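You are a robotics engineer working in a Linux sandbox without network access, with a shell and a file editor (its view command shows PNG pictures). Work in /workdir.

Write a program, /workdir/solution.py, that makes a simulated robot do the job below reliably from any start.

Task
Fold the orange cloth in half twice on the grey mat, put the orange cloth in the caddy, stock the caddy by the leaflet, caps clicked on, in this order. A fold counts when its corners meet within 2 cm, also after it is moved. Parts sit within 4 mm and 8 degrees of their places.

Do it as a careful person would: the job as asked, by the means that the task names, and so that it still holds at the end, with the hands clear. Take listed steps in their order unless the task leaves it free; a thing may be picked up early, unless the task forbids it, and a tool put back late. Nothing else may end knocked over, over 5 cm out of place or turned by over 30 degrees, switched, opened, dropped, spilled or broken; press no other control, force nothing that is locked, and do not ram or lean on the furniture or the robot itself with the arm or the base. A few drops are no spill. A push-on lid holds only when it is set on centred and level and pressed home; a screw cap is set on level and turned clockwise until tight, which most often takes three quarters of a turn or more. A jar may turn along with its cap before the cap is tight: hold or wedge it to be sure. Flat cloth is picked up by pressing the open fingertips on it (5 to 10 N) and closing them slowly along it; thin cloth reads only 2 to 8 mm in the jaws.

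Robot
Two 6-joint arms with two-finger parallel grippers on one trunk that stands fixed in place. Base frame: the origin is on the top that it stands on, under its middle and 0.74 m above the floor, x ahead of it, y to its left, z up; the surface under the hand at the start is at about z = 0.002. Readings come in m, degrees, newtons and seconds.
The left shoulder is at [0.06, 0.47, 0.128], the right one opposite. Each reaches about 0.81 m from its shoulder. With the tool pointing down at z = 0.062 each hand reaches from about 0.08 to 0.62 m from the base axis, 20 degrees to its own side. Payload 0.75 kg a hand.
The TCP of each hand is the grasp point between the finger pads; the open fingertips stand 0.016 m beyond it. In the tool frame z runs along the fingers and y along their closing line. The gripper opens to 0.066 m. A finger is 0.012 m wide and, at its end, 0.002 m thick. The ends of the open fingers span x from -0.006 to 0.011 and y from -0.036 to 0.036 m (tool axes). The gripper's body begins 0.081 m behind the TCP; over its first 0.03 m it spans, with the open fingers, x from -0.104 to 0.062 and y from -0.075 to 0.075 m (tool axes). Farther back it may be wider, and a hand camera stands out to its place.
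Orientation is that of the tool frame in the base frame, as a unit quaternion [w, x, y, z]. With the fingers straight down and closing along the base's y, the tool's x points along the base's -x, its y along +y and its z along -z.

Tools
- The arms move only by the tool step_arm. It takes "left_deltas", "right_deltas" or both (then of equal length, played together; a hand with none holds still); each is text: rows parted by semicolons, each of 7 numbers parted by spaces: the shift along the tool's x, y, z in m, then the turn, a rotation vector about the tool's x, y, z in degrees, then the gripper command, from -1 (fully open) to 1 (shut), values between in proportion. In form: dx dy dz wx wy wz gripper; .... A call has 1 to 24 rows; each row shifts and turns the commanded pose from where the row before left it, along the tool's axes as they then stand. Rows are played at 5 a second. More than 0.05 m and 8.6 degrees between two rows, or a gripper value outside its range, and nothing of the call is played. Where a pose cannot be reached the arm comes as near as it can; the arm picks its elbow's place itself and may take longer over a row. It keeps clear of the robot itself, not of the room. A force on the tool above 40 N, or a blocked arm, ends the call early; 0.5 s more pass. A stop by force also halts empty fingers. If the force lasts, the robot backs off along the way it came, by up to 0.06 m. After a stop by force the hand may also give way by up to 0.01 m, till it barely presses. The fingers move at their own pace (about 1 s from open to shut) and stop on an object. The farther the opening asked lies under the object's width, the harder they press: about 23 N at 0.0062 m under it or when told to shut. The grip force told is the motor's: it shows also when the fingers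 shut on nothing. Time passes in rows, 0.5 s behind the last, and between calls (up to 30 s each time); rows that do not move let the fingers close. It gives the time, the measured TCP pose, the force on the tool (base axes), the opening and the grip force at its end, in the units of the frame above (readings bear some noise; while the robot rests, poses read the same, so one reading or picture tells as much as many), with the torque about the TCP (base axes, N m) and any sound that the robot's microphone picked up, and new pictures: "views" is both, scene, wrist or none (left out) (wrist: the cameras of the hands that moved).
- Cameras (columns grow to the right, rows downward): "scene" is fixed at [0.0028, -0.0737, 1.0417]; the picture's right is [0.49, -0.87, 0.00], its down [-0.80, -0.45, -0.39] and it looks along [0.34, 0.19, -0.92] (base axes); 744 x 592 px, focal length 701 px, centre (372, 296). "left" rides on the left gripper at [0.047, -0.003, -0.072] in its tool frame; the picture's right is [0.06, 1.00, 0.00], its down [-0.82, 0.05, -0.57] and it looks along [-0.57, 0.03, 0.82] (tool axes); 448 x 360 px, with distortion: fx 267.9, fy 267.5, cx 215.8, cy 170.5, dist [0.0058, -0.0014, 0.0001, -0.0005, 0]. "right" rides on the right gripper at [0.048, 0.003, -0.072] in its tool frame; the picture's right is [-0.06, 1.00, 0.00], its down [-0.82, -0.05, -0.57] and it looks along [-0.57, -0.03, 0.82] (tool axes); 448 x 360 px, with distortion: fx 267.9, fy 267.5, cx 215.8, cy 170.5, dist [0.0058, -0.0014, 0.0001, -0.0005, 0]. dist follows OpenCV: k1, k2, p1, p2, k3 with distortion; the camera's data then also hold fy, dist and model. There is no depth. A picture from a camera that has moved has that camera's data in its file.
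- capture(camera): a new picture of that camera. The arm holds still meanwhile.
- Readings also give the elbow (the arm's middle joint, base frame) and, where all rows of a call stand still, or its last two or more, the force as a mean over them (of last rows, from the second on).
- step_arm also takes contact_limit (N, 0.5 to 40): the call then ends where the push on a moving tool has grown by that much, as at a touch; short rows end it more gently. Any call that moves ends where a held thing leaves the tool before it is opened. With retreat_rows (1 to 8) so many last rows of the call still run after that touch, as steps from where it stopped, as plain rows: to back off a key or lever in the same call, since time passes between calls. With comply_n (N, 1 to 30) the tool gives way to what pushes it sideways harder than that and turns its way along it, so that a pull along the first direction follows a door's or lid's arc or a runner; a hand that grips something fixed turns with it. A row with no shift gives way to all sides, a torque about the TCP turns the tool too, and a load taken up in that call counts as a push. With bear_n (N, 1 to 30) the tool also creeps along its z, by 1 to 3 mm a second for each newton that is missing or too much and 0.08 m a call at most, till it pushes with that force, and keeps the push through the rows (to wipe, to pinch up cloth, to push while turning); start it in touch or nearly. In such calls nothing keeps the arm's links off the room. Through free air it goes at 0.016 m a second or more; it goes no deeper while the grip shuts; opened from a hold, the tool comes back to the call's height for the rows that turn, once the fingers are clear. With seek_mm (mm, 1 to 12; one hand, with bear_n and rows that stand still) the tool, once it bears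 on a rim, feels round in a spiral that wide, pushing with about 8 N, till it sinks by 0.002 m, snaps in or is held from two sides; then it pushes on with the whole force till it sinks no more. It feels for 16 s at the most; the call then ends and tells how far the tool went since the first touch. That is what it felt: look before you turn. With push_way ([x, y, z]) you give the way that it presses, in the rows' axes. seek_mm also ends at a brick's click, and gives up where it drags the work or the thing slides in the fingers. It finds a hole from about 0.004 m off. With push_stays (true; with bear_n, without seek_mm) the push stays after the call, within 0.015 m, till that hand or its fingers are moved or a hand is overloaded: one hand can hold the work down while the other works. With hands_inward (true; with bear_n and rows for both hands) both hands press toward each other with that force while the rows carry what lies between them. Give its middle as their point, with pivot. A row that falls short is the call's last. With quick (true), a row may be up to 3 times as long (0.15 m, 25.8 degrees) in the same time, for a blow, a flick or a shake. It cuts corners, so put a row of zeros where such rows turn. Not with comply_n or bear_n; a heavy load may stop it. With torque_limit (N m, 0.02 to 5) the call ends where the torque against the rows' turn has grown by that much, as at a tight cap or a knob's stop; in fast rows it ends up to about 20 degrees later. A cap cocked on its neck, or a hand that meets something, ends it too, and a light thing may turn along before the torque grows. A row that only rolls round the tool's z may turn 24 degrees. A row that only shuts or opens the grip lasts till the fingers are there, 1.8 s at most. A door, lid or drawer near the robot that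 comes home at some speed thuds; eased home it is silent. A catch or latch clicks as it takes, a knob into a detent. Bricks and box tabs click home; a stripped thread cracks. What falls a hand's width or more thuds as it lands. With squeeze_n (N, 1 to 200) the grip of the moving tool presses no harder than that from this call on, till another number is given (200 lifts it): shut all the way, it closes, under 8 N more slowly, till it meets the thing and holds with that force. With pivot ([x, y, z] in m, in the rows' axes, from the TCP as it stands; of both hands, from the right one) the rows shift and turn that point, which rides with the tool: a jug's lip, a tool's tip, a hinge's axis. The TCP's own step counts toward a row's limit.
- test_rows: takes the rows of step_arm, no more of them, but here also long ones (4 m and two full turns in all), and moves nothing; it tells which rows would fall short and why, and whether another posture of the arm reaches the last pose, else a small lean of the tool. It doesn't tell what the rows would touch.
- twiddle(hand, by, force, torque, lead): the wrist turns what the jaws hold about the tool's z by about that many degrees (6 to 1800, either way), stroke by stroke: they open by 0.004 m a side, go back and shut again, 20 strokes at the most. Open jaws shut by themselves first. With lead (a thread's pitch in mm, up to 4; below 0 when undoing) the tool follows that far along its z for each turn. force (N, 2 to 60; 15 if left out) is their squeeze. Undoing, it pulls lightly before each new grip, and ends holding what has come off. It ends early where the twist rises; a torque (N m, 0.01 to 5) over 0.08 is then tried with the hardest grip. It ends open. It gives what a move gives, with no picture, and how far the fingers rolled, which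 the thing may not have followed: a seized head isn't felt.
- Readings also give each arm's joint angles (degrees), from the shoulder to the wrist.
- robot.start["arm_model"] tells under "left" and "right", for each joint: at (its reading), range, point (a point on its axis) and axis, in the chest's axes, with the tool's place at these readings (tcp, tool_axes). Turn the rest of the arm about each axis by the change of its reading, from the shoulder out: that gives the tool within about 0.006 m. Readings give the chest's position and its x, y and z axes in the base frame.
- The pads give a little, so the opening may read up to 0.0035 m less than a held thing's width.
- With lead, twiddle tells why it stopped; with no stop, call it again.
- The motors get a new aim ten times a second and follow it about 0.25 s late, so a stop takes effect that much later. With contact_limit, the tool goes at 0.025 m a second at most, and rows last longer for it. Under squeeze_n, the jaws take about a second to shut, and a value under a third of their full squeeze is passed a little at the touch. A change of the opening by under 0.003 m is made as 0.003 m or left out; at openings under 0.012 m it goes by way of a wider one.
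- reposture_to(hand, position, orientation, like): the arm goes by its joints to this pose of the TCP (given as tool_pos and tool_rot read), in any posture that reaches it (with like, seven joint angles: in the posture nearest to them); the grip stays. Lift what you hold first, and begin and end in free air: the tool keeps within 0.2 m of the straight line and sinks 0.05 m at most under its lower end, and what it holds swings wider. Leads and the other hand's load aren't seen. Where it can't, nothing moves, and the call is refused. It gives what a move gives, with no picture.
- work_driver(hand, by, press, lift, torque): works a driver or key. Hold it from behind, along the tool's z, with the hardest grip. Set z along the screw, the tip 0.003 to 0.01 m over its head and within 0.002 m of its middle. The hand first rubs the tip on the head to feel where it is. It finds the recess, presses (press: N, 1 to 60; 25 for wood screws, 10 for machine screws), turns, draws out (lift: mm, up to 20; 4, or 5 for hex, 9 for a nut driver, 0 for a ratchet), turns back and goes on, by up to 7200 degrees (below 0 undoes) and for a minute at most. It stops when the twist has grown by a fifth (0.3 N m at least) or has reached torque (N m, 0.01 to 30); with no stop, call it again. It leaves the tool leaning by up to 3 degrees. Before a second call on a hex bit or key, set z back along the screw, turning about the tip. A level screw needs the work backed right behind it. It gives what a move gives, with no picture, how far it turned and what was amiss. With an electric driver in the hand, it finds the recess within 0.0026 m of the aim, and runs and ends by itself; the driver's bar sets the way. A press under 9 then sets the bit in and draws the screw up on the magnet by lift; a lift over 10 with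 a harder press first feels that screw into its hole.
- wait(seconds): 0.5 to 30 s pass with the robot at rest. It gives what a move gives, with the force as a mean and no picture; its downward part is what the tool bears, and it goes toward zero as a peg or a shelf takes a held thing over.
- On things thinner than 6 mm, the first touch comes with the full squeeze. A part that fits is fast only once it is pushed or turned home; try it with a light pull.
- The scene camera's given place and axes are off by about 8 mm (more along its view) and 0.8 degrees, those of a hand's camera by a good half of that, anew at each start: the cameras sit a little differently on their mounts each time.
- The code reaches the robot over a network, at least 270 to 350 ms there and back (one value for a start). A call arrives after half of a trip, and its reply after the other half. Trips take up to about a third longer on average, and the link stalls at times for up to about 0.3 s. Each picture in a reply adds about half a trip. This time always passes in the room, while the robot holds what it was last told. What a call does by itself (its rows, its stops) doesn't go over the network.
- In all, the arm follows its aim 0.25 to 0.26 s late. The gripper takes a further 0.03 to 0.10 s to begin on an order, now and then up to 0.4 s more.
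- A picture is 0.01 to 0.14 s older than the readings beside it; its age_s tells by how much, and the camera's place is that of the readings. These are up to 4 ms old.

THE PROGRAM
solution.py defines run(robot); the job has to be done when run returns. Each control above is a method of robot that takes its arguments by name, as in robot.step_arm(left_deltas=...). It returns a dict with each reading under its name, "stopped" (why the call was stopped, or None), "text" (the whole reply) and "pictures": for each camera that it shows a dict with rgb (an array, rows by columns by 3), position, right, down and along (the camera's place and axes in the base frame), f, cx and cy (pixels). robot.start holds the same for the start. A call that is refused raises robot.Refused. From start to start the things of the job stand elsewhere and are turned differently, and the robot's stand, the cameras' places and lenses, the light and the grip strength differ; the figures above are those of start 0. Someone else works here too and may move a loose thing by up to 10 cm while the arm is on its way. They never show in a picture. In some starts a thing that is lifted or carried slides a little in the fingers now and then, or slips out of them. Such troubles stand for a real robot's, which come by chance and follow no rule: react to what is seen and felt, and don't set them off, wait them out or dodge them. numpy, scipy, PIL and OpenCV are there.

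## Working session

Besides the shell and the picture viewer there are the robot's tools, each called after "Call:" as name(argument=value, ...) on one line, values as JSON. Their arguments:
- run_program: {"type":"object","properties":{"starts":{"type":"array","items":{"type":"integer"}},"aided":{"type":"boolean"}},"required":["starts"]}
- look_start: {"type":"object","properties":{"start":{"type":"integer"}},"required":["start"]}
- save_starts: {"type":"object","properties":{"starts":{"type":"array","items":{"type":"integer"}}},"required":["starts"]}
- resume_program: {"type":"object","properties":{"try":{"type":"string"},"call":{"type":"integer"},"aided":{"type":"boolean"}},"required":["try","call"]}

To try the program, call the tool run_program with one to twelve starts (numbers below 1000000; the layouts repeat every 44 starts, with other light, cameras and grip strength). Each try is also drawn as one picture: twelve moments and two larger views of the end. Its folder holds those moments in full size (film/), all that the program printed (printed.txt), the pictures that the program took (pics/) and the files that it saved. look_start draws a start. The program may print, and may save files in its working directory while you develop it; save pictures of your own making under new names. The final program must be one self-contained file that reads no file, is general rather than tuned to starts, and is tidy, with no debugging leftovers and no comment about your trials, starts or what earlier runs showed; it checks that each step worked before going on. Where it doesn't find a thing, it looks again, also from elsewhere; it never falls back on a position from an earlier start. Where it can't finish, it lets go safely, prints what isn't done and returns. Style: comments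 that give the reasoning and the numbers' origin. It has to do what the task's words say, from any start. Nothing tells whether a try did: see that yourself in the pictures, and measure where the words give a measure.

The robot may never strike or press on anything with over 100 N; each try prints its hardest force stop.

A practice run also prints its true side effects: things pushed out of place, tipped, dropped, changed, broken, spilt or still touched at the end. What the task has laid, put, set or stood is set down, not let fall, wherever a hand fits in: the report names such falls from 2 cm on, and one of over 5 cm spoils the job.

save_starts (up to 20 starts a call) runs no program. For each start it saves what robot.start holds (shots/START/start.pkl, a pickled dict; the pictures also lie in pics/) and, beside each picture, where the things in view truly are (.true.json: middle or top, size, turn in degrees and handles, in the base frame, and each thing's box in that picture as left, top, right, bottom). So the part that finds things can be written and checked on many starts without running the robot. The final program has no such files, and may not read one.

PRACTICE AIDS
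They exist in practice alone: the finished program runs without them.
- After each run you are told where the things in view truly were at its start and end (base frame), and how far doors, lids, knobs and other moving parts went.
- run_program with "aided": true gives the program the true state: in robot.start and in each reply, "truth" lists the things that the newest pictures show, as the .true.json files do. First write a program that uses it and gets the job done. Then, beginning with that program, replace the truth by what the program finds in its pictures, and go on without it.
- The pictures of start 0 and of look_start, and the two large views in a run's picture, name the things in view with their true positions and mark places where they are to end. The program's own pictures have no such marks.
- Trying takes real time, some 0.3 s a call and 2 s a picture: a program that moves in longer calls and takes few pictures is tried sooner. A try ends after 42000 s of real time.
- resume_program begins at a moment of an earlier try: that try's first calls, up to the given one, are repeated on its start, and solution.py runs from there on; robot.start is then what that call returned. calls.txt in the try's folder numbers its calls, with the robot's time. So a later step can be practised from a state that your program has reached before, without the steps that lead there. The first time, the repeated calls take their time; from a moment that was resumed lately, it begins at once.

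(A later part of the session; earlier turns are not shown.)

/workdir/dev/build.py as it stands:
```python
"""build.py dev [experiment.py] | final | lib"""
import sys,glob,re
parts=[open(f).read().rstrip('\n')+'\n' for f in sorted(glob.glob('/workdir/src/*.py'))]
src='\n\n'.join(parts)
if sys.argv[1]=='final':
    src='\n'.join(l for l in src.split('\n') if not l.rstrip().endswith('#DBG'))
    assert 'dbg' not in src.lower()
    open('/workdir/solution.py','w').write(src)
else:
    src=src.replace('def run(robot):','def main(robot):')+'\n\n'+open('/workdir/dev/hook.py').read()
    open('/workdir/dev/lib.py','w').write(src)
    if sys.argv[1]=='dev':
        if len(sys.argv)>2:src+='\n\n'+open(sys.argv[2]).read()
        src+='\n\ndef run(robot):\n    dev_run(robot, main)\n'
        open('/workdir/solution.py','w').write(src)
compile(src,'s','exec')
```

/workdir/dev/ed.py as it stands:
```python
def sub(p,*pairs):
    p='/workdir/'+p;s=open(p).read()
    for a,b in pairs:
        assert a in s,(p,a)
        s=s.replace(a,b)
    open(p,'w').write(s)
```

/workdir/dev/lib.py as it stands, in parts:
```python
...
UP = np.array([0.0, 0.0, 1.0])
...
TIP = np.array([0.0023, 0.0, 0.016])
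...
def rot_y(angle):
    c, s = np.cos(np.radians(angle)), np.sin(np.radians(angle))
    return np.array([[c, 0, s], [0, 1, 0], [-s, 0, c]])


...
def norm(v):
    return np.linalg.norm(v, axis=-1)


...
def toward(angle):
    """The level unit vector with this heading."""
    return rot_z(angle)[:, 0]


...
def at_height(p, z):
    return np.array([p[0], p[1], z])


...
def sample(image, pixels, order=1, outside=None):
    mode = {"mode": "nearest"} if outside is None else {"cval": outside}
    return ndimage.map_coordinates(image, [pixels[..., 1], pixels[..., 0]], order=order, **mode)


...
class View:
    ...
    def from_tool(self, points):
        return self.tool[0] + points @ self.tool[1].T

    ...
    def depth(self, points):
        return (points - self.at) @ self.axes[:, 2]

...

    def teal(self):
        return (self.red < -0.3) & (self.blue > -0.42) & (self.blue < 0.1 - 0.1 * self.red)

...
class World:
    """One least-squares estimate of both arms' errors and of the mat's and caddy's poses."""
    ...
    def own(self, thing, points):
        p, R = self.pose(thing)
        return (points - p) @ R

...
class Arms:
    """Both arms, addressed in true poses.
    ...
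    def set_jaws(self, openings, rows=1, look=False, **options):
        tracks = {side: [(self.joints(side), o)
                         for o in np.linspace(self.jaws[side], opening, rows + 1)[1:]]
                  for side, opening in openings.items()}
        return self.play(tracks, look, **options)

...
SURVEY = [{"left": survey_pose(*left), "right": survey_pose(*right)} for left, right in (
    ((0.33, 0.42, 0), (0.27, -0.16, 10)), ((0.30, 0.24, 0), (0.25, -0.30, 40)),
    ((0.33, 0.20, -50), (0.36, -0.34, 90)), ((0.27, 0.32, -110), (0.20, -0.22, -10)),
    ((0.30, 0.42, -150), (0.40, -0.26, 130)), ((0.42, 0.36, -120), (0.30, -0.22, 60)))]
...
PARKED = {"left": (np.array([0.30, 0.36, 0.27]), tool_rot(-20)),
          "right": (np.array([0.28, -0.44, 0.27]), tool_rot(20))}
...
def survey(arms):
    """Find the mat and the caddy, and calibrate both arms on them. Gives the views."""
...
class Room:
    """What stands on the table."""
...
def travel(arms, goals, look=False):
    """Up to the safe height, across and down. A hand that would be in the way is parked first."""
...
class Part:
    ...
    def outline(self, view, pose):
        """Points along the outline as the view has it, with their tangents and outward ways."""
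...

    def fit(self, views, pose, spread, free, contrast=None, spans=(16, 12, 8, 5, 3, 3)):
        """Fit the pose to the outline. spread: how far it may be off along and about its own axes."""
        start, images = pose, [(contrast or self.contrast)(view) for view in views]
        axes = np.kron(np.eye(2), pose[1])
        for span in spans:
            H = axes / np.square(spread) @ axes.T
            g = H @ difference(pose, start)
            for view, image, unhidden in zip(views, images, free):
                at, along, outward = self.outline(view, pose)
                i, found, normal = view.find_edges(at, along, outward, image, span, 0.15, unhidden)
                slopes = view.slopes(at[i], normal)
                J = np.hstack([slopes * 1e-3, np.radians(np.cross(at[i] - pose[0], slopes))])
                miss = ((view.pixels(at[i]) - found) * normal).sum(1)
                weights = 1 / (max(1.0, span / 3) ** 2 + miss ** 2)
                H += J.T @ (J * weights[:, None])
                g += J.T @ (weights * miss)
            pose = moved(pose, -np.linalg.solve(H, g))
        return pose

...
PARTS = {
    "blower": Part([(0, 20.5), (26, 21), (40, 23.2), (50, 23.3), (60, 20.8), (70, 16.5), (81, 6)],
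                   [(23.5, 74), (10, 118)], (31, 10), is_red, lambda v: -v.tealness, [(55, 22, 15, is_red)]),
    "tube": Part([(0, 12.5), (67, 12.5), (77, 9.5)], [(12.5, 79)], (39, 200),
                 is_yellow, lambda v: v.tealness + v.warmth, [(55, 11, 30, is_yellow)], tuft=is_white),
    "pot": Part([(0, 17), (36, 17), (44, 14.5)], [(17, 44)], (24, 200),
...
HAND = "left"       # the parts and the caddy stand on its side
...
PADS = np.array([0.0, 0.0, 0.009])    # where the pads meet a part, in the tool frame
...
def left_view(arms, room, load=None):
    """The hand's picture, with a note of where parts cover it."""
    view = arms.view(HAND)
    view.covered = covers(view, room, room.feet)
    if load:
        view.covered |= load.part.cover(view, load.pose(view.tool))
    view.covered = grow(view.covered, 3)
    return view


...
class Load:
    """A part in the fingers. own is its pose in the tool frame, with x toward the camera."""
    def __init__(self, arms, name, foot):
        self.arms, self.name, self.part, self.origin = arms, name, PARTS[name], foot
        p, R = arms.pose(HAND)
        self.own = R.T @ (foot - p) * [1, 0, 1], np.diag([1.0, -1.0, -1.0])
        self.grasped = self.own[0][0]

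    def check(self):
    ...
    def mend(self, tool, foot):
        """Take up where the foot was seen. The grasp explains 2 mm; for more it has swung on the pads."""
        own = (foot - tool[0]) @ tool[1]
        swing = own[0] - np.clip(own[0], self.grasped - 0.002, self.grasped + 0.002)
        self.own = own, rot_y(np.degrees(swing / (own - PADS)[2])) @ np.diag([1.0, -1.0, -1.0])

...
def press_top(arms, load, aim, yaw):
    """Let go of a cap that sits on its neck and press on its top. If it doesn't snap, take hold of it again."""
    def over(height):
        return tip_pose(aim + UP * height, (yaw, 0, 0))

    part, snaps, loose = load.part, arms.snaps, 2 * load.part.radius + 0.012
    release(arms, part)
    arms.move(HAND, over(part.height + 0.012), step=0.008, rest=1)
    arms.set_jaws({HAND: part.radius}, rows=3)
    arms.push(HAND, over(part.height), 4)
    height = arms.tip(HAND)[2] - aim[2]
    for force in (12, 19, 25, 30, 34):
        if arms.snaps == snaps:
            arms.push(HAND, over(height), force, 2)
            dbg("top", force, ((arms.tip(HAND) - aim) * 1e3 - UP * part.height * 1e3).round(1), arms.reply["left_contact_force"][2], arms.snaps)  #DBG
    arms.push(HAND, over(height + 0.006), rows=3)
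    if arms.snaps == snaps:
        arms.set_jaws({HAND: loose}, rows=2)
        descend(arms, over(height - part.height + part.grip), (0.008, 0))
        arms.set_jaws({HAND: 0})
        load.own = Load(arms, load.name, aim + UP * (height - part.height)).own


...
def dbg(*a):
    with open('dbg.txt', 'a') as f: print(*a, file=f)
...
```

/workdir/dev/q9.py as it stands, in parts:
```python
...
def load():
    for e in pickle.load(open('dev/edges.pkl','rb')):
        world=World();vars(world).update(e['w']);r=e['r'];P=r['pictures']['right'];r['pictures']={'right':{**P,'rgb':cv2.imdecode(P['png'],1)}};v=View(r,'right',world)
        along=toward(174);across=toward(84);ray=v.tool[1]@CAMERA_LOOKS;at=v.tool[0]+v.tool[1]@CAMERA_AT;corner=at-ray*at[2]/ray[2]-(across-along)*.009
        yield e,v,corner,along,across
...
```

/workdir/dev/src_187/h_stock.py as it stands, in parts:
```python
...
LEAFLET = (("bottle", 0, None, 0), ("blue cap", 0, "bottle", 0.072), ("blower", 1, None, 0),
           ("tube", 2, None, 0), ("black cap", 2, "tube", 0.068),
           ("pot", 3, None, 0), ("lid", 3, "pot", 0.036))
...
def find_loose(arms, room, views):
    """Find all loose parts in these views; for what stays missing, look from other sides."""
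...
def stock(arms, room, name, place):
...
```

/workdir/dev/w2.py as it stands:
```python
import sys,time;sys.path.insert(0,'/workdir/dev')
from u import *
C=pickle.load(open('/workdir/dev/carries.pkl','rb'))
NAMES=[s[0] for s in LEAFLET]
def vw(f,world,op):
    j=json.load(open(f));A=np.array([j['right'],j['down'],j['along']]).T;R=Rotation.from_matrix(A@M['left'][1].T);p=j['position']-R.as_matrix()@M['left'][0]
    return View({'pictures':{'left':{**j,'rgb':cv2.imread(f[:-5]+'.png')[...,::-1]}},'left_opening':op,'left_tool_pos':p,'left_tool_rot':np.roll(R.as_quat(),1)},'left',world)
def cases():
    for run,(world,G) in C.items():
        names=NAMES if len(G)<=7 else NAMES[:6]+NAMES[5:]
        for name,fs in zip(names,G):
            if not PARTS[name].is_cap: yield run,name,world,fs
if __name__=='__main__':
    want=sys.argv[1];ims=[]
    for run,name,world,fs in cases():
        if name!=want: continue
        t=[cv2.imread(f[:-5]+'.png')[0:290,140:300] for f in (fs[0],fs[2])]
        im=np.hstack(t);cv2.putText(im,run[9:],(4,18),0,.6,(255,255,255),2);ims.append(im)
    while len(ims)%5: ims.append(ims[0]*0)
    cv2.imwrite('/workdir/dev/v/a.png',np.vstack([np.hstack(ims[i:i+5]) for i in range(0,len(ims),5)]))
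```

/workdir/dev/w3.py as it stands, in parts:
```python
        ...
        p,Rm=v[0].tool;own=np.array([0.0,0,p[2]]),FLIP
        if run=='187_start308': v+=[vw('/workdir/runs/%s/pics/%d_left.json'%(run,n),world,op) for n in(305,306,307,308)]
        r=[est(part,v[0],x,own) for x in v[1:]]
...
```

```bash
cd /workdir && python - <<'E'
import sys;sys.path.insert(0,'dev')
from ed import sub
sub('src/b_view.py',('''    def teal(self):
''','''    def relief(self):
        """Where the picture has edges. Strong ones are capped, so that light and background matter little."""
        slopes = np.dstack([cv2.Sobel(np.log(self.smooth), -1, *way) / 8 for way in ((1, 0), (0, 1))])
        return cv2.GaussianBlur(np.minimum(norm(slopes), 0.15), (0, 0), 1.2)

    def teal(self):
'''))
sub('src/e_find.py',('''    def fit(self, views, pose, spread''','''    def skin(self, view, pose):
        """Points 3 pixels apart on the side that shows. They lie a mm out, so as to take in the outline."""
        profile = np.vstack([self.profile, [self.profile[-1, 0], 0]])
        lengths = np.r_[0, np.cumsum(norm(np.diff(profile, axis=0)))]
        rings = zip(*(np.interp(np.arange(0, lengths[-1], 0.001), lengths, column) for column in profile.T))
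        round_it = np.array([toward(a) for a in range(0, 360, 4)])
        points = pose[0] + np.vstack([round_it * (radius + 0.001) + UP * z for z, radius in rings]) @ pose[1].T
        points = points[np.argsort(view.depth(points))]
        return points[np.unique(np.round(view.pixels(points) / 3), axis=0, return_index=True)[1]]

    def fit(self, views, pose, spread'''))
sub('src/h_stock.py',('''    """The hand's picture, with a note of where parts cover it."""''','''    """The hand's picture, with a note of where parts cover it. The load's pose is brought up to date."""'''),
('''    if load:
        view.covered |=''','''    if load:
        load.follow(view)
        view.covered |='''),
('''        p, R = arms.pose(HAND)
        self.own = R.T @ (foot - p) * [1, 0, 1], np.diag([1.0, -1.0, -1.0])
        self.grasped = self.own[0][0]
''','''        self.note_grasp(foot)

    def note_grasp(self, foot):
        """Keep where it is and how it looks in the fingers, which have just shut on it."""
        (p, R), view = self.arms.pose(HAND), self.arms.view(HAND)
        self.own = self.grasped = R.T @ (foot - p) * [1, 0, 1], np.diag([1.0, -1.0, -1.0])
        skin = self.part.skin(view, self.pose(view.tool))
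        self.skin, self.looks = (skin - view.tool[0]) @ view.tool[1], sample(view.relief(), view.pixels(skin))

    def follow(self, view):
        """Take up how far it has slid down and swung between the pads since the grasp.

        Its edges correlate by 0.6 to 0.95 at the right pose; other light alone lets another gain up to 0.05.
        """
        def shifted_by(points, slide, swing):
            return PADS + (points + [0, 0, slide] - PADS) @ rot_y(swing).T

        def match(change):
            pixels = view.pixels(view.from_tool(shifted_by(self.skin, *change)))
            return np.corrcoef(self.looks, sample(relief, pixels))[0, 1]

        relief = view.relief()
        best = max(itertools.product(np.arange(-0.004, 0.025, 0.001), range(-20, 21, 2)), key=match)
        dbg("follow", self.name, "%.0f %d (%.2f, %.2f)" % (best[0] * 1e3, best[1], match(best), match((0, 0))))  #DBG
        if match(best) > max(0.55, match((0, 0)) + 0.15):
            self.own = shifted_by(self.grasped[0], *best), rot_y(best[1]) @ self.grasped[1]
'''),
('''        swing = own[0] - np.clip(own[0], self.grasped - 0.002, self.grasped + 0.002)
        self.own = own, rot_y(np.degrees(swing / (own - PADS)[2])) @ np.diag([1.0, -1.0, -1.0])''',
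'''        off = (own - self.grasped[0])[0]
        swing = off - np.clip(off, -0.002, 0.002)
        self.own = own, rot_y(np.degrees(swing / (own - PADS)[2])) @ self.grasped[1]'''),
('''        arms.set_jaws({HAND: 0})
        load.own = Load(arms, load.name, aim + UP * (height - part.height)).own''','''        arms.set_jaws({HAND: 0}, look=True)
        load.note_grasp(aim + UP * (height - part.height))'''))
E
grep -n "grasped\|Load(" src/*.py | cut -c1-150; grep -n "def norm" -A3 src/a_kin.py; python dev/build.py lib; cp dev/final_187.py solution.py; cat > dev/w4.py <<'E'
import sys,time;sys.path.insert(0,'/workdir/dev')
from w2 import *
import lib
out=[];lib.dbg=lambda *a:out.append(a[2].replace(' (','(').replace('0.','').replace(', ',',').replace(' ','/'))
class A:
    def __init__(s,v):s.v=v
    def pose(s,h):return s.v.tool
    def view(s,h):return s.v
R={}
for run,(world,G) in C.items():
    names=NAMES if len(G)<=7 else NAMES[:6]+NAMES[5:]
    for name,fs in zip(names,G):
        part=PARTS[name]
        if not part.is_cap and run!='187_start308':continue
        v=[vw(f,world,2*part.radius-.002) for f in fs[:3]]
        L=Load(A(v[0]),name,at_height(v[0].from_tool(TIP),0));out.clear()
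        t=time.time()
        for x in v[1:]:L.follow(x)
        R.setdefault(name,[]).append(run[9:]+':'+' '.join(out)+('*' if L.own is not L.grasped else ''))
for n in R: print(n);print('  '.join(R[n]))
print(time.time()-t)
E
python dev/w4.py
```

```text
src/h_stock.py:98:        self.own = self.grasped = R.T @ (foot - p) * [1, 0, 1], np.diag([1.0, -1.0, -1.0])
src/h_stock.py:118:            self.own = shifted_by(self.grasped[0], *best), rot_y(best[1]) @ self.grasped[1]
src/h_stock.py:133:        off = (own - self.grasped[0])[0]
src/h_stock.py:135:        self.own = own, rot_y(np.degrees(swing / (own - PADS)[2])) @ self.grasped[1]
src/h_stock.py:192:    load = Load(arms, name, found)
61:def norm(v):
62-    return np.linalg.norm(v, axis=-1)
63-
64-
blue cap
32:0/0(90,90) 0/0(92,92)  33:0/0(85,85) 0/0(85,85)  34:0/0(77,77) 0/0(76,76)  35:0/0(79,79) 0/0(80,80)  36:1/4(82,81) 1/4(83,82)  37:0/0(93,93) 0/0(93,93)  38:0/0(86,86) 0/0(86,86)  39:1/2(93,93) 1/2(93,93)  41:0/2(89,89) 0/0(90,90)  309:0/0(80,80) 0/0(80,80)  310:0/0(74,74) 0/0(73,73)  311:0/0(79,79) 1/2(80,80)  312:1/2(85,85) 0/0(87,87)  313:0/0(88,88) 0/0(91,91)  314:0/0(78,78) 0/0(81,81)  315:0/0(82,82) 0/0(82,82)  42:0/0(94,94) 0/0(94,94)  43:0/0(79,79) 0/0(82,82)
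black cap
32:0/2(84,83) 0/2(86,85)  33:3/4(81,51) 3/2(85,56)*  34:0/2(88,86) 0/0(91,91)  35:0/2(84,84) 0/2(83,83)  36:0/2(85,84) 0/0(84,84)  37:0/0(84,84) 0/0(84,84)  38:0/2(80,79) -1/-2(79,79)  39:0/2(80,79) 0/0(91,91)  41:0/2(90,90) 0/0(90,90)  309:0/0(61,61) -1/-2(58,57)  310:0/0(86,86) 0/0(89,89)  311:0/2(86,85) 0/0(87,87)  312:0/2(86,86) 0/0(86,86)  313:0/0(64,64) 0/0(65,65)  314:0/2(77,77) 0/0(77,77)  315:0/2(83,82) 0/0(80,80)  42:0/0(82,82) 0/0(82,82)  43:0/0(83,83) 0/0(86,86)
lid
32:0/0(86,86) 0/0(81,81)  33:0/2(77,77) 0/0(73,73)  34:0/0(68,68) 0/0(67,67)  35:0/2(84,83) 0/2(84,84)  36:0/0(76,76) -1/-2(77,77)  37:0/0(71,71) 0/0(67,67)  38:0/2(82,81) 0/0(83,83)  39:0/2(82,81) 0/2(84,84)  41:0/2(73,72) 0/0(74,74)  309:0/2(88,87) 0/2(85,85)  310:0/0(92,92) 0/0(86,86)  311:0/2(64,64) 0/0(67,67)  312:0/0(84,84) 0/0(83,83)  313:0/2(74,74) 0/0(78,78)  314:0/0(81,81) 0/0(77,77)  315:0/0(82,82) 0/0(86,86)  42:0/2(71,71) 0/0(70,70)  43:0/0(79,79) 0/0(83,83)
bottle
308:16/0(80,17) 16/0(79,16)*
0.19687104225158691
```

```bash
cd /workdir && python - <<'E'
import sys;sys.path.insert(0,'dev')
from ed import sub
sub('src/h_stock.py',('''        Its edges correlate by 0.6 to 0.95 at the right pose; other light alone lets another gain up to 0.05.
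''','''        Its edges correlate by 0.6 to 0.95 at the right pose. A change of light alone can favour
        another pose by 0.05, and can feign a swing of 4 degrees.
'''),
('''        relief = view.relief()
        best = max(itertools.product(np.arange(-0.004, 0.025, 0.001), range(-20, 21, 2)), key=match)''',
'''        relief, swings = view.relief(), (*range(-20, -5, 2), 0, *range(6, 21, 2))
        best = max(itertools.product(np.arange(-0.004, 0.025, 0.001), swings), key=match)'''))
E
cat > dev/x66.py <<'E'
def main(robot):
    arms = Arms(robot, World());room=Room(arms.world);views = survey(arms)
    find_loose(arms, room, [view for view in views if view.side == HAND][:len(SURVEY)])
    travel(arms, {"right": PARKED["right"]})
    for name, *place in LEAFLET:stock(arms, room, name, place)
E
grep -n "SOFT" src/*.py dev/build.py dev/dbg*.py 2>/dev/null | head -5 | cut -c1-200; python dev/build.py dev dev/x66.py
```

```text
src/h_stock.py:336:                if force > SOFT[0]: break  #DBG
```

Call:
run_program(starts=[308,309,310,312,32,33,34,38,28,109], aided=true)

```text
start 308: the program ran to its end; ended at 401 s after 194 calls; force stops 0; side effects: none; picture: runs/188_start308/film.png
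truly, at the start (base frame, m): orange cloth middle [0.381, -0.173, 0.019], its own corners [[0.276, -0.209, 0.003], [0.348, -0.218, 0.003], [0.462, -0.253, 0.005], [0.412, -0.032, 0.004]], 42% lying open; grey mat top [0.375, -0.195, 0.002], turned -90.0 degrees; caddy top [0.446, 0.15, 0.004], turned -90.0 degrees; white spray bottle middle [0.246, 0.084, 0.048], turned -31.0 degrees; red air blower middle [0.496, 0.309, 0.059], turned -15.0 degrees; yellow swab tube middle [0.184, 0.092, 0.039], turned -4.0 degrees; green putty pot middle [0.306, 0.296, 0.022], turned 154.0 degrees; blue bottle cap middle [0.372, 0.416, 0.015], turned -125.0 degrees; black tube cap middle [0.277, 0.429, 0.009], turned 158.0 degrees; green pot lid middle [0.203, 0.375, 0.008], turned 68.0 degrees; teal cleaning caddy middle [0.415, 0.15, 0.017], turned -90.0 degrees; leaflet middle [0.644, 0.235, 0.133], turned -90.0 degrees
truly, at the end (base frame, m): orange cloth middle [0.381, -0.173, 0.019], its own corners [[0.276, -0.209, 0.003], [0.348, -0.218, 0.003], [0.462, -0.253, 0.005], [0.412, -0.032, 0.004]], 42% lying open; grey mat top [0.375, -0.195, 0.002], turned -90.0 degrees; caddy top [0.445, 0.151, 0.004], turned -91.0 degrees; white spray bottle middle [0.319, 0.224, 0.052], turned -35.0 degrees; red air blower middle [0.318, 0.171, 0.063], turned -44.0 degrees; yellow swab tube middle [0.32, 0.124, 0.043], turned -7.0 degrees; green putty pot middle [0.319, 0.082, 0.026], turned 38.0 degrees; blue bottle cap middle [0.319, 0.224, 0.091], turned -161.0 degrees; black tube cap middle [0.32, 0.124, 0.081], turned 83.0 degrees; green pot lid middle [0.319, 0.082, 0.048], turned 26.0 degrees; teal cleaning caddy middle [0.414, 0.152, 0.017], turned -91.0 degrees; yellow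 data lead middle [0.33, -0.503, 0.002]; red data lead middle [0.233, -0.503, 0.002]; yellow data plug middle [0.306, -0.595, 0.004], turned 90.0 degrees; blue data lead middle [0.427, -0.503, 0.002]; yellow data plug middle [0.354, -0.595, 0.004], turned 90.0 degrees

start 309: the program ran to its end; ended at 339 s after 156 calls; force stops 0; side effects: none; picture: runs/188_start309/film.png
truly, at the start (base frame, m): orange cloth middle [0.406, -0.093, 0.021], its own corners [[0.305, -0.051, 0.013], [0.358, -0.102, 0.003], [0.484, -0.205, 0.005], [0.478, 0.008, 0.005]], 36% lying open; caddy top [0.422, 0.25, 0.005], turned 178.0 degrees; white spray bottle middle [0.216, 0.284, 0.048], turned -82.0 degrees; red air blower middle [0.239, 0.215, 0.059], turned -22.0 degrees; yellow swab tube middle [0.275, 0.441, 0.039], turned 132.0 degrees; green putty pot middle [0.213, 0.407, 0.022], turned -35.0 degrees; blue bottle cap middle [0.427, 0.448, 0.015], turned 16.0 degrees; black tube cap middle [0.36, 0.459, 0.009], turned 120.0 degrees; green pot lid middle [0.258, 0.507, 0.008], turned -57.0 degrees; blue data plug middle [0.403, -0.445, 0.004], turned 90.0 degrees; yellow data plug middle [0.354, -0.445, 0.004], turned 90.0 degrees; blue data plug middle [0.451, -0.445, 0.004], turned 90.0 degrees; yellow data plug middle [0.306, -0.445, 0.004], turned 90.0 degrees; blue data lead middle [0.427, -0.353, 0.002]; yellow data lead middle [0.33, -0.353, 0.002]; red data plug middle [0.257, -0.445, 0.004], turned 90.0 degrees
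truly, at the end (base frame, m): orange cloth middle [0.406, -0.093, 0.021], its own corners [[0.305, -0.051, 0.013], [0.358, -0.102, 0.003], [0.484, -0.205, 0.005], [0.478, 0.008, 0.005]], 36% lying open; caddy top [0.421, 0.25, 0.005], turned 178.0 degrees; white spray bottle middle [0.497, 0.373, 0.052], turned -74.0 degrees; red air blower middle [0.444, 0.376, 0.063], turned 19.0 degrees; yellow swab tube middle [0.398, 0.377, 0.043], turned 134.0 degrees; green putty pot middle [0.354, 0.378, 0.026], turned -18.0 degrees; blue bottle cap middle [0.497, 0.373, 0.091], turned 90.0 degrees; black tube cap middle [0.398, 0.377, 0.081], turned 39.0 degrees; green pot lid middle [0.354, 0.379, 0.048], turned -66.0 degrees; teal cleaning caddy middle [0.422, 0.281, 0.018], turned 178.0 degrees; yellow data plug middle [0.306, -0.445, 0.004], turned 90.0 degrees; red data plug middle [0.257, -0.445, 0.004], turned 90.0 degrees; yellow data plug middle [0.354, -0.445, 0.004], turned 90.0 degrees; red data plug middle [0.209, -0.445, 0.004], turned 90.0 degrees; leaflet middle [0.644, 0.407, 0.133], turned -90.0 degrees; yellow data lead middle [0.33, -0.353, 0.002]

start 310: the program ran to its end; ended at 358 s after 161 calls; force stops 0; side effects: none; picture: runs/188_start310/film.png
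truly, at the start (base frame, m): orange cloth middle [0.379, -0.15, 0.021], its own corners [[0.29, -0.101, 0.022], [0.33, -0.17, 0.003], [0.401, -0.257, 0.003], [0.48, -0.06, 0.021]], 28% lying open; grey mat top [0.375, -0.145, 0.002], turned -90.0 degrees; caddy top [0.424, 0.152, 0.005], turned -180.0 degrees; white spray bottle middle [0.282, 0.415, 0.048], turned -4.0 degrees; red air blower middle [0.268, 0.318, 0.059], turned -8.0 degrees; yellow swab tube middle [0.219, 0.145, 0.039], turned -26.0 degrees; green putty pot middle [0.115, 0.179, 0.022], turned -58.0 degrees; blue bottle cap middle [0.449, 0.357, 0.015], turned -175.0 degrees; black tube cap middle [0.487, 0.46, 0.009], turned 41.0 degrees; green pot lid middle [0.197, 0.28, 0.008], turned 8.0 degrees; teal cleaning caddy middle [0.424, 0.183, 0.018], turned -180.0 degrees; leaflet middle [0.643, 0.285, 0.133], turned -90.0 degrees
truly, at the end (base frame, m): orange cloth middle [0.379, -0.15, 0.021], its own corners [[0.29, -0.101, 0.022], [0.33, -0.17, 0.003], [0.401, -0.257, 0.003], [0.48, -0.06, 0.021]], 28% lying open; grey mat top [0.375, -0.145, 0.002], turned -90.0 degrees; caddy top [0.424, 0.152, 0.005], turned -180.0 degrees; white spray bottle middle [0.494, 0.278, 0.052], turned -34.0 degrees; red air blower middle [0.441, 0.279, 0.063], turned 12.0 degrees; yellow swab tube middle [0.395, 0.276, 0.043], turned 39.0 degrees; green putty pot middle [0.352, 0.277, 0.026], turned 25.0 degrees; blue bottle cap middle [0.494, 0.279, 0.091], turned 83.0 degrees; black tube cap middle [0.395, 0.277, 0.081], turned 82.0 degrees; green pot lid middle [0.352, 0.277, 0.048], turned 60.0 degrees; teal cleaning caddy middle [0.423, 0.183, 0.018], turned -180.0 degrees; yellow data lead middle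 [0.33, -0.453, 0.002]; red data lead middle [0.233, -0.453, 0.002]; leaflet middle [0.643, 0.285, 0.133], turned -90.0 degrees; yellow data plug middle [0.306, -0.545, 0.004], turned 90.0 degrees; red data plug middle [0.257, -0.545, 0.004], turned 90.0 degrees

start 312: the program ran to its end; ended at 356 s after 172 calls; force stops 0; side effects: none; picture: runs/188_start312/film.png
truly, at the start (base frame, m): orange cloth middle [0.421, -0.167, 0.018], its own corners [[0.313, -0.2, 0.003], [0.39, -0.211, 0.003], [0.505, -0.234, 0.003], [0.436, -0.023, 0.004]], 40% lying open; caddy top [0.446, 0.2, 0.004], turned -90.0 degrees; white spray bottle middle [0.431, 0.341, 0.048], turned -5.0 degrees; red air blower middle [0.281, 0.462, 0.059], turned -89.0 degrees; yellow swab tube middle [0.182, 0.332, 0.039], turned 141.0 degrees; green putty pot middle [0.23, 0.213, 0.022], turned 122.0 degrees; blue bottle cap middle [0.486, 0.443, 0.015], turned 138.0 degrees; black tube cap middle [0.367, 0.422, 0.009], turned -102.0 degrees; green pot lid middle [0.192, 0.132, 0.008], turned 8.0 degrees; teal cleaning caddy middle [0.415, 0.2, 0.017], turned -90.0 degrees; leaflet middle [0.644, 0.285, 0.133], turned -90.0 degrees
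truly, at the end (base frame, m): orange cloth middle [0.421, -0.167, 0.018], its own corners [[0.313, -0.2, 0.003], [0.39, -0.211, 0.003], [0.505, -0.234, 0.003], [0.436, -0.023, 0.004]], 40% lying open; grey mat top [0.375, -0.145, 0.002], turned -90.0 degrees; caddy top [0.446, 0.2, 0.004], turned -90.0 degrees; white spray bottle middle [0.323, 0.27, 0.052], turned 7.0 degrees; red air blower middle [0.32, 0.22, 0.063], turned -135.0 degrees; yellow swab tube middle [0.322, 0.17, 0.043], turned -81.0 degrees; green putty pot middle [0.32, 0.13, 0.026], turned 97.0 degrees; blue bottle cap middle [0.323, 0.27, 0.091], turned 105.0 degrees; black tube cap middle [0.322, 0.17, 0.081], turned 178.0 degrees; green pot lid middle [0.32, 0.13, 0.048], turned -5.0 degrees; teal cleaning caddy middle [0.415, 0.2, 0.017], turned -90.0 degrees; red data lead middle [0.233, -0.453, 0.002]; yellow data lead middle [0.33, -0.453, 0.002]; red data plug middle [0.257, -0.545, 0.004], turned 90.0 degrees; yellow data plug middle [0.306, -0.545, 0.004], turned 90.0 degrees; yellow data plug middle [0.354, -0.545, 0.004], turned 90.0 degrees

start 32: the program ran to its end; ended at 397 s after 187 calls; force stops 0; side effects: none; picture: runs/188_start32/film.png
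truly, at the start (base frame, m): orange cloth middle [0.441, -0.127, 0.02], its own corners [[0.327, -0.12, 0.007], [0.404, -0.16, 0.003], [0.539, -0.203, 0.004], [0.462, -0.003, 0.004]], 34% lying open; grey mat top [0.375, -0.145, 0.002], turned -90.0 degrees; caddy top [0.419, 0.137, 0.006], turned -169.0 degrees; white spray bottle middle [0.332, 0.438, 0.048], turned 117.0 degrees; red air blower middle [0.125, 0.137, 0.059], turned -59.0 degrees; yellow swab tube middle [0.178, 0.363, 0.039], turned -121.0 degrees; green putty pot middle [0.115, 0.003, 0.022], turned 111.0 degrees; blue bottle cap middle [0.492, 0.383, 0.015], turned -62.0 degrees; black tube cap middle [0.249, 0.382, 0.009], turned -50.0 degrees; green pot lid middle [0.252, 0.194, 0.008], turned 166.0 degrees; teal cleaning caddy middle [0.413, 0.168, 0.018], turned -169.0 degrees; leaflet middle [0.644, 0.285, 0.133], turned -90.0 degrees
truly, at the end (base frame, m): orange cloth middle [0.441, -0.127, 0.02], its own corners [[0.327, -0.12, 0.007], [0.404, -0.16, 0.003], [0.539, -0.203, 0.004], [0.462, -0.003, 0.004]], 34% lying open; grey mat top [0.375, -0.145, 0.002], turned -90.0 degrees; caddy top [0.419, 0.138, 0.006], turned -169.0 degrees; white spray bottle middle [0.463, 0.275, 0.052], turned 95.0 degrees; red air blower middle [0.413, 0.263, 0.063], turned 10.0 degrees; yellow swab tube middle [0.366, 0.256, 0.043], turned -64.0 degrees; green putty pot middle [0.324, 0.248, 0.026], turned 157.0 degrees; blue bottle cap middle [0.462, 0.275, 0.091], turned -42.0 degrees; black tube cap middle [0.365, 0.257, 0.081], turned -21.0 degrees; green pot lid middle [0.324, 0.249, 0.048], turned -169.0 degrees; teal cleaning caddy middle [0.413, 0.168, 0.018], turned -169.0 degrees;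 red data lead middle [0.233, -0.453, 0.002]; yellow data lead middle [0.33, -0.453, 0.002]; red data plug middle [0.257, -0.545, 0.004], turned 90.0 degrees; yellow data plug middle [0.306, -0.545, 0.004], turned 90.0 degrees; yellow data plug middle [0.354, -0.545, 0.004], turned 90.0 degrees

start 33: the program ran to its end; ended at 496 s after 206 calls; force stops 0; side effects: none; picture: runs/188_start33/film.png
truly, at the start (base frame, m): orange cloth middle [0.423, -0.124, 0.019], its own corners [[0.315, -0.112, 0.003], [0.374, -0.168, 0.003], [0.51, -0.21, 0.004], [0.496, 0.0, 0.004]], 41% lying open; caddy top [0.446, 0.25, 0.004], turned -90.0 degrees; white spray bottle middle [0.229, 0.172, 0.048], turned -164.0 degrees; red air blower middle [0.202, 0.439, 0.059], turned -178.0 degrees; yellow swab tube middle [0.119, 0.083, 0.039], turned 36.0 degrees; green putty pot middle [0.187, 0.25, 0.022], turned 145.0 degrees; blue bottle cap middle [0.436, 0.535, 0.015], turned -80.0 degrees; black tube cap middle [0.211, 0.33, 0.009], turned -41.0 degrees; green pot lid middle [0.383, 0.452, 0.008], turned -81.0 degrees; blue data plug middle [0.403, -0.495, 0.004], turned 90.0 degrees; yellow data plug middle [0.354, -0.495, 0.004], turned 90.0 degrees; blue data plug middle [0.451, -0.495, 0.004], turned 90.0 degrees; blue data lead middle [0.427, -0.403, 0.002]; teal cleaning caddy middle [0.415, 0.25, 0.017], turned -90.0 degrees; yellow data lead middle [0.33, -0.403, 0.002]; red data lead middle [0.233, -0.403, 0.002]
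truly, at the end (base frame, m): orange cloth middle [0.423, -0.124, 0.019], its own corners [[0.315, -0.112, 0.003], [0.374, -0.168, 0.003], [0.51, -0.21, 0.004], [0.496, 0.0, 0.004]], 41% lying open; grey mat top [0.375, -0.095, 0.002], turned -90.0 degrees; caddy top [0.445, 0.25, 0.004], turned -90.0 degrees; white spray bottle middle [0.32, 0.321, 0.052], turned -128.0 degrees; red air blower middle [0.319, 0.271, 0.063], turned 147.0 degrees; yellow swab tube middle [0.321, 0.222, 0.043], turned -140.0 degrees; green putty pot middle [0.321, 0.18, 0.026], turned 147.0 degrees; blue bottle cap middle [0.32, 0.321, 0.091], turned -118.0 degrees; black tube cap middle [0.321, 0.222, 0.081], turned -41.0 degrees; green pot lid middle [0.321, 0.18, 0.048], turned -155.0 degrees; teal cleaning caddy middle [0.414, 0.251, 0.017], turned -90.0 degrees; red data plug middle [0.257, -0.495, 0.004], turned 90.0 degrees; yellow data plug middle [0.306, -0.495, 0.004], turned 90.0 degrees; red data lead middle [0.233, -0.403, 0.002]; yellow data lead middle [0.33, -0.403, 0.002]; yellow data plug middle [0.354, -0.495, 0.004], turned 90.0 degrees

start 34: the program ran to its end; ended at 376 s after 168 calls; force stops 0; side effects: none; picture: runs/188_start34/film.png
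truly, at the start (base frame, m): orange cloth middle [0.446, -0.198, 0.021], its own corners [[0.336, -0.189, 0.012], [0.408, -0.218, 0.003], [0.551, -0.254, 0.003], [0.492, -0.093, 0.013]], 29% lying open; grey mat top [0.375, -0.145, 0.002], turned -90.0 degrees; caddy top [0.446, 0.2, 0.004], turned -90.0 degrees; white spray bottle middle [0.109, 0.064, 0.048], turned 138.0 degrees; red air blower middle [0.505, 0.344, 0.059], turned 17.0 degrees; yellow swab tube middle [0.099, 0.128, 0.039], turned -109.0 degrees; green putty pot middle [0.178, 0.313, 0.022], turned 70.0 degrees; blue bottle cap middle [0.465, 0.407, 0.015], turned -154.0 degrees; black tube cap middle [0.41, 0.396, 0.009], turned 90.0 degrees; green pot lid middle [0.246, 0.211, 0.008], turned 51.0 degrees; teal cleaning caddy middle [0.415, 0.2, 0.017], turned -90.0 degrees; leaflet middle [0.644, 0.285, 0.133], turned -90.0 degrees
truly, at the end (base frame, m): orange cloth middle [0.446, -0.198, 0.021], its own corners [[0.336, -0.189, 0.012], [0.408, -0.218, 0.003], [0.551, -0.254, 0.003], [0.492, -0.093, 0.013]], 29% lying open; grey mat top [0.375, -0.145, 0.002], turned -90.0 degrees; caddy top [0.446, 0.2, 0.004], turned -90.0 degrees; white spray bottle middle [0.32, 0.269, 0.052], turned 28.0 degrees; red air blower middle [0.319, 0.219, 0.063], turned 28.0 degrees; yellow swab tube middle [0.322, 0.171, 0.043], turned 65.0 degrees; green putty pot middle [0.32, 0.129, 0.026], turned 61.0 degrees; blue bottle cap middle [0.32, 0.269, 0.091], turned 88.0 degrees; black tube cap middle [0.322, 0.171, 0.081], turned 24.0 degrees; green pot lid middle [0.32, 0.129, 0.048], turned 115.0 degrees; teal cleaning caddy middle [0.415, 0.2, 0.017], turned -90.0 degrees; yellow data lead middle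 [0.33, -0.453, 0.002]; red data lead middle [0.233, -0.453, 0.002]; yellow data plug middle [0.306, -0.545, 0.004], turned 90.0 degrees; red data plug middle [0.257, -0.545, 0.004], turned 90.0 degrees; yellow data plug middle [0.354, -0.545, 0.004], turned 90.0 degrees

start 38: the program ran to its end; ended at 452 s after 192 calls; force stops 0; side effects: none; picture: runs/188_start38/film.png
truly, at the start (base frame, m): orange cloth middle [0.439, -0.185, 0.02], its own corners [[0.341, -0.128, 0.014], [0.371, -0.209, 0.003], [0.457, -0.299, 0.004], [0.557, -0.109, 0.003]], 34% lying open; grey mat top [0.375, -0.145, 0.002], turned -90.0 degrees; caddy top [0.446, 0.2, 0.004], turned -90.0 degrees; white spray bottle middle [0.157, 0.037, 0.048], turned -82.0 degrees; red air blower middle [0.161, 0.375, 0.059], turned 129.0 degrees; yellow swab tube middle [0.204, 0.274, 0.039], turned -115.0 degrees; green putty pot middle [0.157, 0.125, 0.022], turned 84.0 degrees; blue bottle cap middle [0.262, 0.434, 0.015], turned -37.0 degrees; black tube cap middle [0.231, 0.48, 0.009], turned 6.0 degrees; green pot lid middle [0.067, 0.262, 0.008], turned -161.0 degrees; blue data lead middle [0.427, -0.453, 0.002]; blue data plug middle [0.403, -0.545, 0.004], turned 90.0 degrees; yellow data lead middle [0.33, -0.453, 0.002]; yellow data plug middle [0.354, -0.545, 0.004], turned 90.0 degrees; blue data plug middle [0.451, -0.545, 0.004], turned 90.0 degrees; yellow data plug middle [0.306, -0.545, 0.004], turned 90.0 degrees
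truly, at the end (base frame, m): orange cloth middle [0.439, -0.185, 0.02], its own corners [[0.341, -0.128, 0.014], [0.371, -0.209, 0.003], [0.457, -0.299, 0.004], [0.557, -0.109, 0.003]], 34% lying open; grey mat top [0.375, -0.145, 0.002], turned -90.0 degrees; caddy top [0.446, 0.2, 0.004], turned -90.0 degrees; white spray bottle middle [0.32, 0.27, 0.052], turned -42.0 degrees; red air blower middle [0.32, 0.219, 0.063], turned 118.0 degrees; yellow swab tube middle [0.322, 0.169, 0.043], turned 30.0 degrees; green putty pot middle [0.319, 0.128, 0.026], turned 98.0 degrees; blue bottle cap middle [0.32, 0.27, 0.091], turned -65.0 degrees; black tube cap middle [0.322, 0.169, 0.081], turned -47.0 degrees; green pot lid middle [0.319, 0.128, 0.048], turned -156.0 degrees; teal cleaning caddy middle [0.415, 0.2, 0.017], turned -90.0 degrees; red data lead middle [0.233, -0.453, 0.002]; yellow data lead middle [0.33, -0.453, 0.002]; red data plug middle [0.257, -0.545, 0.004], turned 90.0 degrees; yellow data plug middle [0.306, -0.545, 0.004], turned 90.0 degrees; yellow data plug middle [0.354, -0.545, 0.004], turned 90.0 degrees

start 28: the program ran to its end; ended at 428 s after 201 calls; force stops 0; side effects: none; picture: runs/188_start28/film.png
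truly, at the start (base frame, m): orange cloth middle [0.42, -0.222, 0.02], its own corners [[0.317, -0.196, 0.006], [0.374, -0.253, 0.003], [0.51, -0.303, 0.005], [0.471, -0.116, 0.014]], 29% lying open; grey mat top [0.375, -0.145, 0.002], turned -90.0 degrees; caddy top [0.446, 0.2, 0.004], turned -90.0 degrees; white spray bottle middle [0.082, 0.113, 0.048], turned -115.0 degrees; red air blower middle [0.221, 0.18, 0.059], turned 69.0 degrees; yellow swab tube middle [0.444, 0.399, 0.039], turned 101.0 degrees; green putty pot middle [0.145, 0.134, 0.022], turned 16.0 degrees; blue bottle cap middle [0.386, 0.37, 0.015], turned -39.0 degrees; black tube cap middle [0.158, 0.359, 0.009], turned -80.0 degrees; green pot lid middle [0.115, 0.269, 0.008], turned 134.0 degrees; teal cleaning caddy middle [0.415, 0.2, 0.017], turned -90.0 degrees; leaflet middle [0.644, 0.285, 0.133], turned -90.0 degrees
truly, at the end (base frame, m): orange cloth middle [0.42, -0.222, 0.02], its own corners [[0.317, -0.196, 0.006], [0.374, -0.253, 0.003], [0.51, -0.303, 0.005], [0.471, -0.116, 0.014]], 29% lying open; grey mat top [0.375, -0.145, 0.002], turned -90.0 degrees; caddy top [0.446, 0.2, 0.004], turned -90.0 degrees; white spray bottle middle [0.32, 0.272, 0.052], turned -126.0 degrees; red air blower middle [0.319, 0.22, 0.063], turned 77.0 degrees; yellow swab tube middle [0.321, 0.171, 0.043], turned -156.0 degrees; green putty pot middle [0.32, 0.13, 0.026], turned 27.0 degrees; blue bottle cap middle [0.32, 0.272, 0.091], turned -109.0 degrees; black tube cap middle [0.321, 0.171, 0.081], turned -110.0 degrees; green pot lid middle [0.32, 0.13, 0.048], turned 125.0 degrees; teal cleaning caddy middle [0.415, 0.2, 0.017], turned -90.0 degrees; red data lead middle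 [0.233, -0.453, 0.002]; yellow data lead middle [0.33, -0.453, 0.002]; red data plug middle [0.257, -0.545, 0.004], turned 90.0 degrees; yellow data plug middle [0.306, -0.545, 0.004], turned 90.0 degrees; yellow data plug middle [0.354, -0.545, 0.004], turned 90.0 degrees

start 109: the program ran to its end; ended at 371 s after 172 calls; force stops 0; side effects: none; picture: runs/188_start109/film.png
truly, at the start (base frame, m): orange cloth middle [0.415, -0.088, 0.021], its own corners [[0.305, -0.079, 0.007], [0.384, -0.112, 0.003], [0.509, -0.155, 0.006], [0.432, 0.033, 0.004]], 32% lying open; grey mat top [0.375, -0.145, 0.002], turned -90.0 degrees; caddy top [0.446, 0.2, 0.004], turned -90.0 degrees; white spray bottle middle [0.042, 0.115, 0.048], turned -133.0 degrees; red air blower middle [0.095, 0.044, 0.059], turned -104.0 degrees; yellow swab tube middle [0.243, 0.449, 0.039], turned -31.0 degrees; green putty pot middle [0.156, 0.165, 0.022], turned -165.0 degrees; blue bottle cap middle [0.49, 0.343, 0.015], turned 59.0 degrees; black tube cap middle [0.365, 0.344, 0.009], turned 130.0 degrees; green pot lid middle [0.246, 0.211, 0.008], turned -58.0 degrees; teal cleaning caddy middle [0.415, 0.2, 0.017], turned -90.0 degrees; leaflet middle [0.644, 0.285, 0.133], turned -90.0 degrees
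truly, at the end (base frame, m): orange cloth middle [0.415, -0.088, 0.021], its own corners [[0.305, -0.079, 0.007], [0.384, -0.112, 0.003], [0.509, -0.155, 0.006], [0.432, 0.033, 0.004]], 32% lying open; grey mat top [0.375, -0.145, 0.002], turned -90.0 degrees; white spray bottle middle [0.32, 0.271, 0.052], turned 133.0 degrees; red air blower middle [0.32, 0.221, 0.063], turned -142.0 degrees; yellow swab tube middle [0.322, 0.173, 0.043], turned 64.0 degrees; green putty pot middle [0.32, 0.129, 0.026], turned -154.0 degrees; black tube cap middle [0.322, 0.173, 0.081], turned -56.0 degrees; green pot lid middle [0.32, 0.129, 0.048], turned 13.0 degrees; teal cleaning caddy middle [0.415, 0.201, 0.017], turned -90.0 degrees; yellow data lead middle [0.33, -0.453, 0.002]; red data lead middle [0.233, -0.453, 0.002]; yellow data plug middle [0.306, -0.545, 0.004], turned 90.0 degrees; red data plug middle [0.257, -0.545, 0.004], turned 90.0 degrees; yellow data plug middle [0.354, -0.545, 0.004], turned 90.0 degrees; red data plug middle [0.209, -0.545, 0.004], turned 90.0 degrees; blue data lead middle [0.427, -0.453, 0.002]
```

```bash
cd /workdir; for d in runs/188_*; do echo "== $d"; grep -h "follow" $d/dbg.txt | awk '{n=NF; if ($(n-3)>1 || $(n-3)<-1 || $(n-2)!=0) printf "%s | ", $0}' | sed 's/follow //g' | cut -c1-500; echo; done; cut -c1-130 runs/188_start308/dbg.txt | head -30
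```

```text
== runs/188_start109

== runs/188_start28

== runs/188_start308

== runs/188_start309

== runs/188_start310
pot 4 0 (0.79, 0.51) | pot 4 0 (0.79, 0.54) | 

== runs/188_start312
blower 3 0 (0.81, 0.61) | 

== runs/188_start32

== runs/188_start33
tube 3 0 (0.79, 0.64) | 

== runs/188_start34
tube 3 0 (0.79, 0.48) | tube 3 0 (0.80, 0.54) | 

== runs/188_start38

  1    2 l n8 [0.3244 0.4185 0.2555] e [-0.1 -1.5  0.7 -0.1 -0.2 -0.1] F [-1.8, -0.3, 1.2] op 0.066 0.1  
  1    2 r n8 [ 0.2656 -0.1588  0.2521] e [ 1.1  2.2 -2.7 -0.1  0.1 -0.3] F [4.6, 6.1, 1.4] op 0.066 0.0  
  2    4 l n2 [0.3244 0.4209 0.2538] e [-0.   0.9 -1.   0.   0.2  0.1] F [0.5, -0.5, 1.8] op 0.066 0.0  
  2    4 r n2 [ 0.2639 -0.1614  0.2549] e [-0.6 -0.4  0.1  0.   0.1  0.2] F [3.3, 5.5, 1.7] op 0.066 0.1  
  3    6 l n8 [0.2956 0.2403 0.2529] e [ 1.2  0.2 -1.9  0.2  0.1  0.1] F [-3.5, 3.4, -4.0] op 0.066 0.1  
  3    6 r n8 [ 0.2446 -0.3035  0.2557] e [-1.1  0.1  0.9  0.1  0.   0.2] F [3.8, 3.8, 2.0] op 0.066 0.0  
  4   10 l n10 [0.3252 0.2049 0.2559] e [-1.2  0.6  1.1  0.1  0.1  0.3] F [-4.9, 5.3, -3.1] op 0.066 0.1  
  4   10 r n10 [ 0.3597 -0.3477  0.2545] e [-0.2 -2.1 -0.3  0.1  0.4 -0.2] F [-3.5, -1.3, -1.9] op 0.066 0.0  
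  5   15 l n18 [0.2727 0.3244 0.2528] e [ 0.8 -0.9 -2.   0.2  0.1 -0.1] F [3.4, -3.0, 3.8] op 0.066 0.1  
  5   15 r n18 [ 0.1958 -0.2194  0.2529] e [ 1.1 -0.2 -1.8 -0.4 -0.8  0.3] F [3.6, 3.5, 2.8] op 0.066 0.0  
  6   21 l n24 [0.3054 0.4218 0.2541] e [ 0.6 -0.8 -0.7 -0.5  0.1 -0.1] F [3.6, -2.1, 3.4] op 0.066 0.0  
  6   21 r n24 [ 0.4015 -0.2636  0.2521] e [-1.8  0.7 -2.7  0.2  0.8 -0.5] F [-6.2, -2.4, -2.6] op 0.066 0.1  
  7   22 l n1 [0.3054 0.4218 0.254 ] e [ 0.6 -0.8 -0.8 -0.5  0.1 -0.1] F [3.0, -2.1, 2.2] op 0.066 0.1  
  7   22 r n1 [ 0.4026 -0.2635  0.253 ] e [-0.8  0.7 -1.8  0.3  0.5 -0.6] F [-3.6, -2.7, -2.2] op 0.066 0.0  
  8   26 l n13 [0.4202 0.3664 0.2561] e [-2.6  1.5  1.3  0.2  0.1 -0.2] F [-4.8, 2.4, -4.6] op 0.066 0.1  
  8   26 r n13 [ 0.2974 -0.2256  0.2551] e [ 0.1 -0.7  0.3 -0.3 -0.1  0.4] F [4.0, 4.5, 2.8] op 0.066 0.2  
heading mat [2364, 1128]
heading caddy [214, 49, 1054, 103]
  9   35 r n11 [ 0.228  -0.1701  0.1439] e [ 1.1 -0.6 -0.6  0.2 -0.2 -0.2] F [2.2, 5.7, 0.6] op 0.066 0.1  
 10   38 r n10 [ 0.4271 -0.2433  0.1432] e [-0.2 -1.1 -0.7  0.2  0.3  0.1] F [-5.4, -3.0, -2.0] op 0.066 0.0  
 11   42 r n14 [ 0.156  -0.0734  0.1419] e [-2.   0.3 -2.  -0.6 -0.3  0.2] F [-2.1, -4.3, -2.1] op 0.066 0.1  
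 12   46 r n14 [ 0.16   -0.2918  0.1423] e [-0.5  1.1 -1.9  0.3 -0.1 -0.1] F [1.0, 3.3, 1.0] op 0.066 0.0  
 13   49 r n14 [ 0.3513 -0.1839  0.1453] e [ 1.2 -1.3  1.3  0.2  0.4 -0.2] F [-3.7, -4.7, -2.4] op 0.066 0.0  
 14   55 r n24 [ 0.4074 -0.2683  0.1449] e [ 0.5  1.8 -0.2  0.1 -0.4 -0. ] F [-6.5, -2.7, -1.8] op 0.066 0.0  
 15   56 r n2 [ 0.4099 -0.2716  0.1448] e [ 0.5  1.9 -0.3  0.1 -0.3  0.1] F [-5.3, -2.6, -1.9] op 0.066 0.0  
 16   61 r n16 [ 0.3858 -0.4654  0.1441] e [-0.9 -0.3  0.1  0.2  0.3 -0.2] F [4.5, -0.6, 1.0] op 0.066 0.1  
 17   63 r n8 [ 0.2776 -0.4403  0.2512] e [-0.3  0.5 -2.8  0.1  0.   0.4] F [0.5, -0.4, -2.9] op 0.066 0.0  
 18   66 l n8 [0.4165 0.205  0.1644] e [-0.6 -0.9  0.4 -0.   0.1  0. ] F [-5.4, 4.5, -1.9] op 0.066 0.0  
 19   70 l n13 [0.316  0.2165 0.1646] e [ 3.2  0.3 -0.5 -0.1 -0.1  0.2] F [4.2, -5.8, 0.2] op 0.066 0.1  
 20   73 l n13 [0.2076 0.1834 0.1632] e [ 0.   0.9 -0.8  0.1 -0.3  0. ] F [3.3, -5.5, 0.7] op 0.066 0.0  
```

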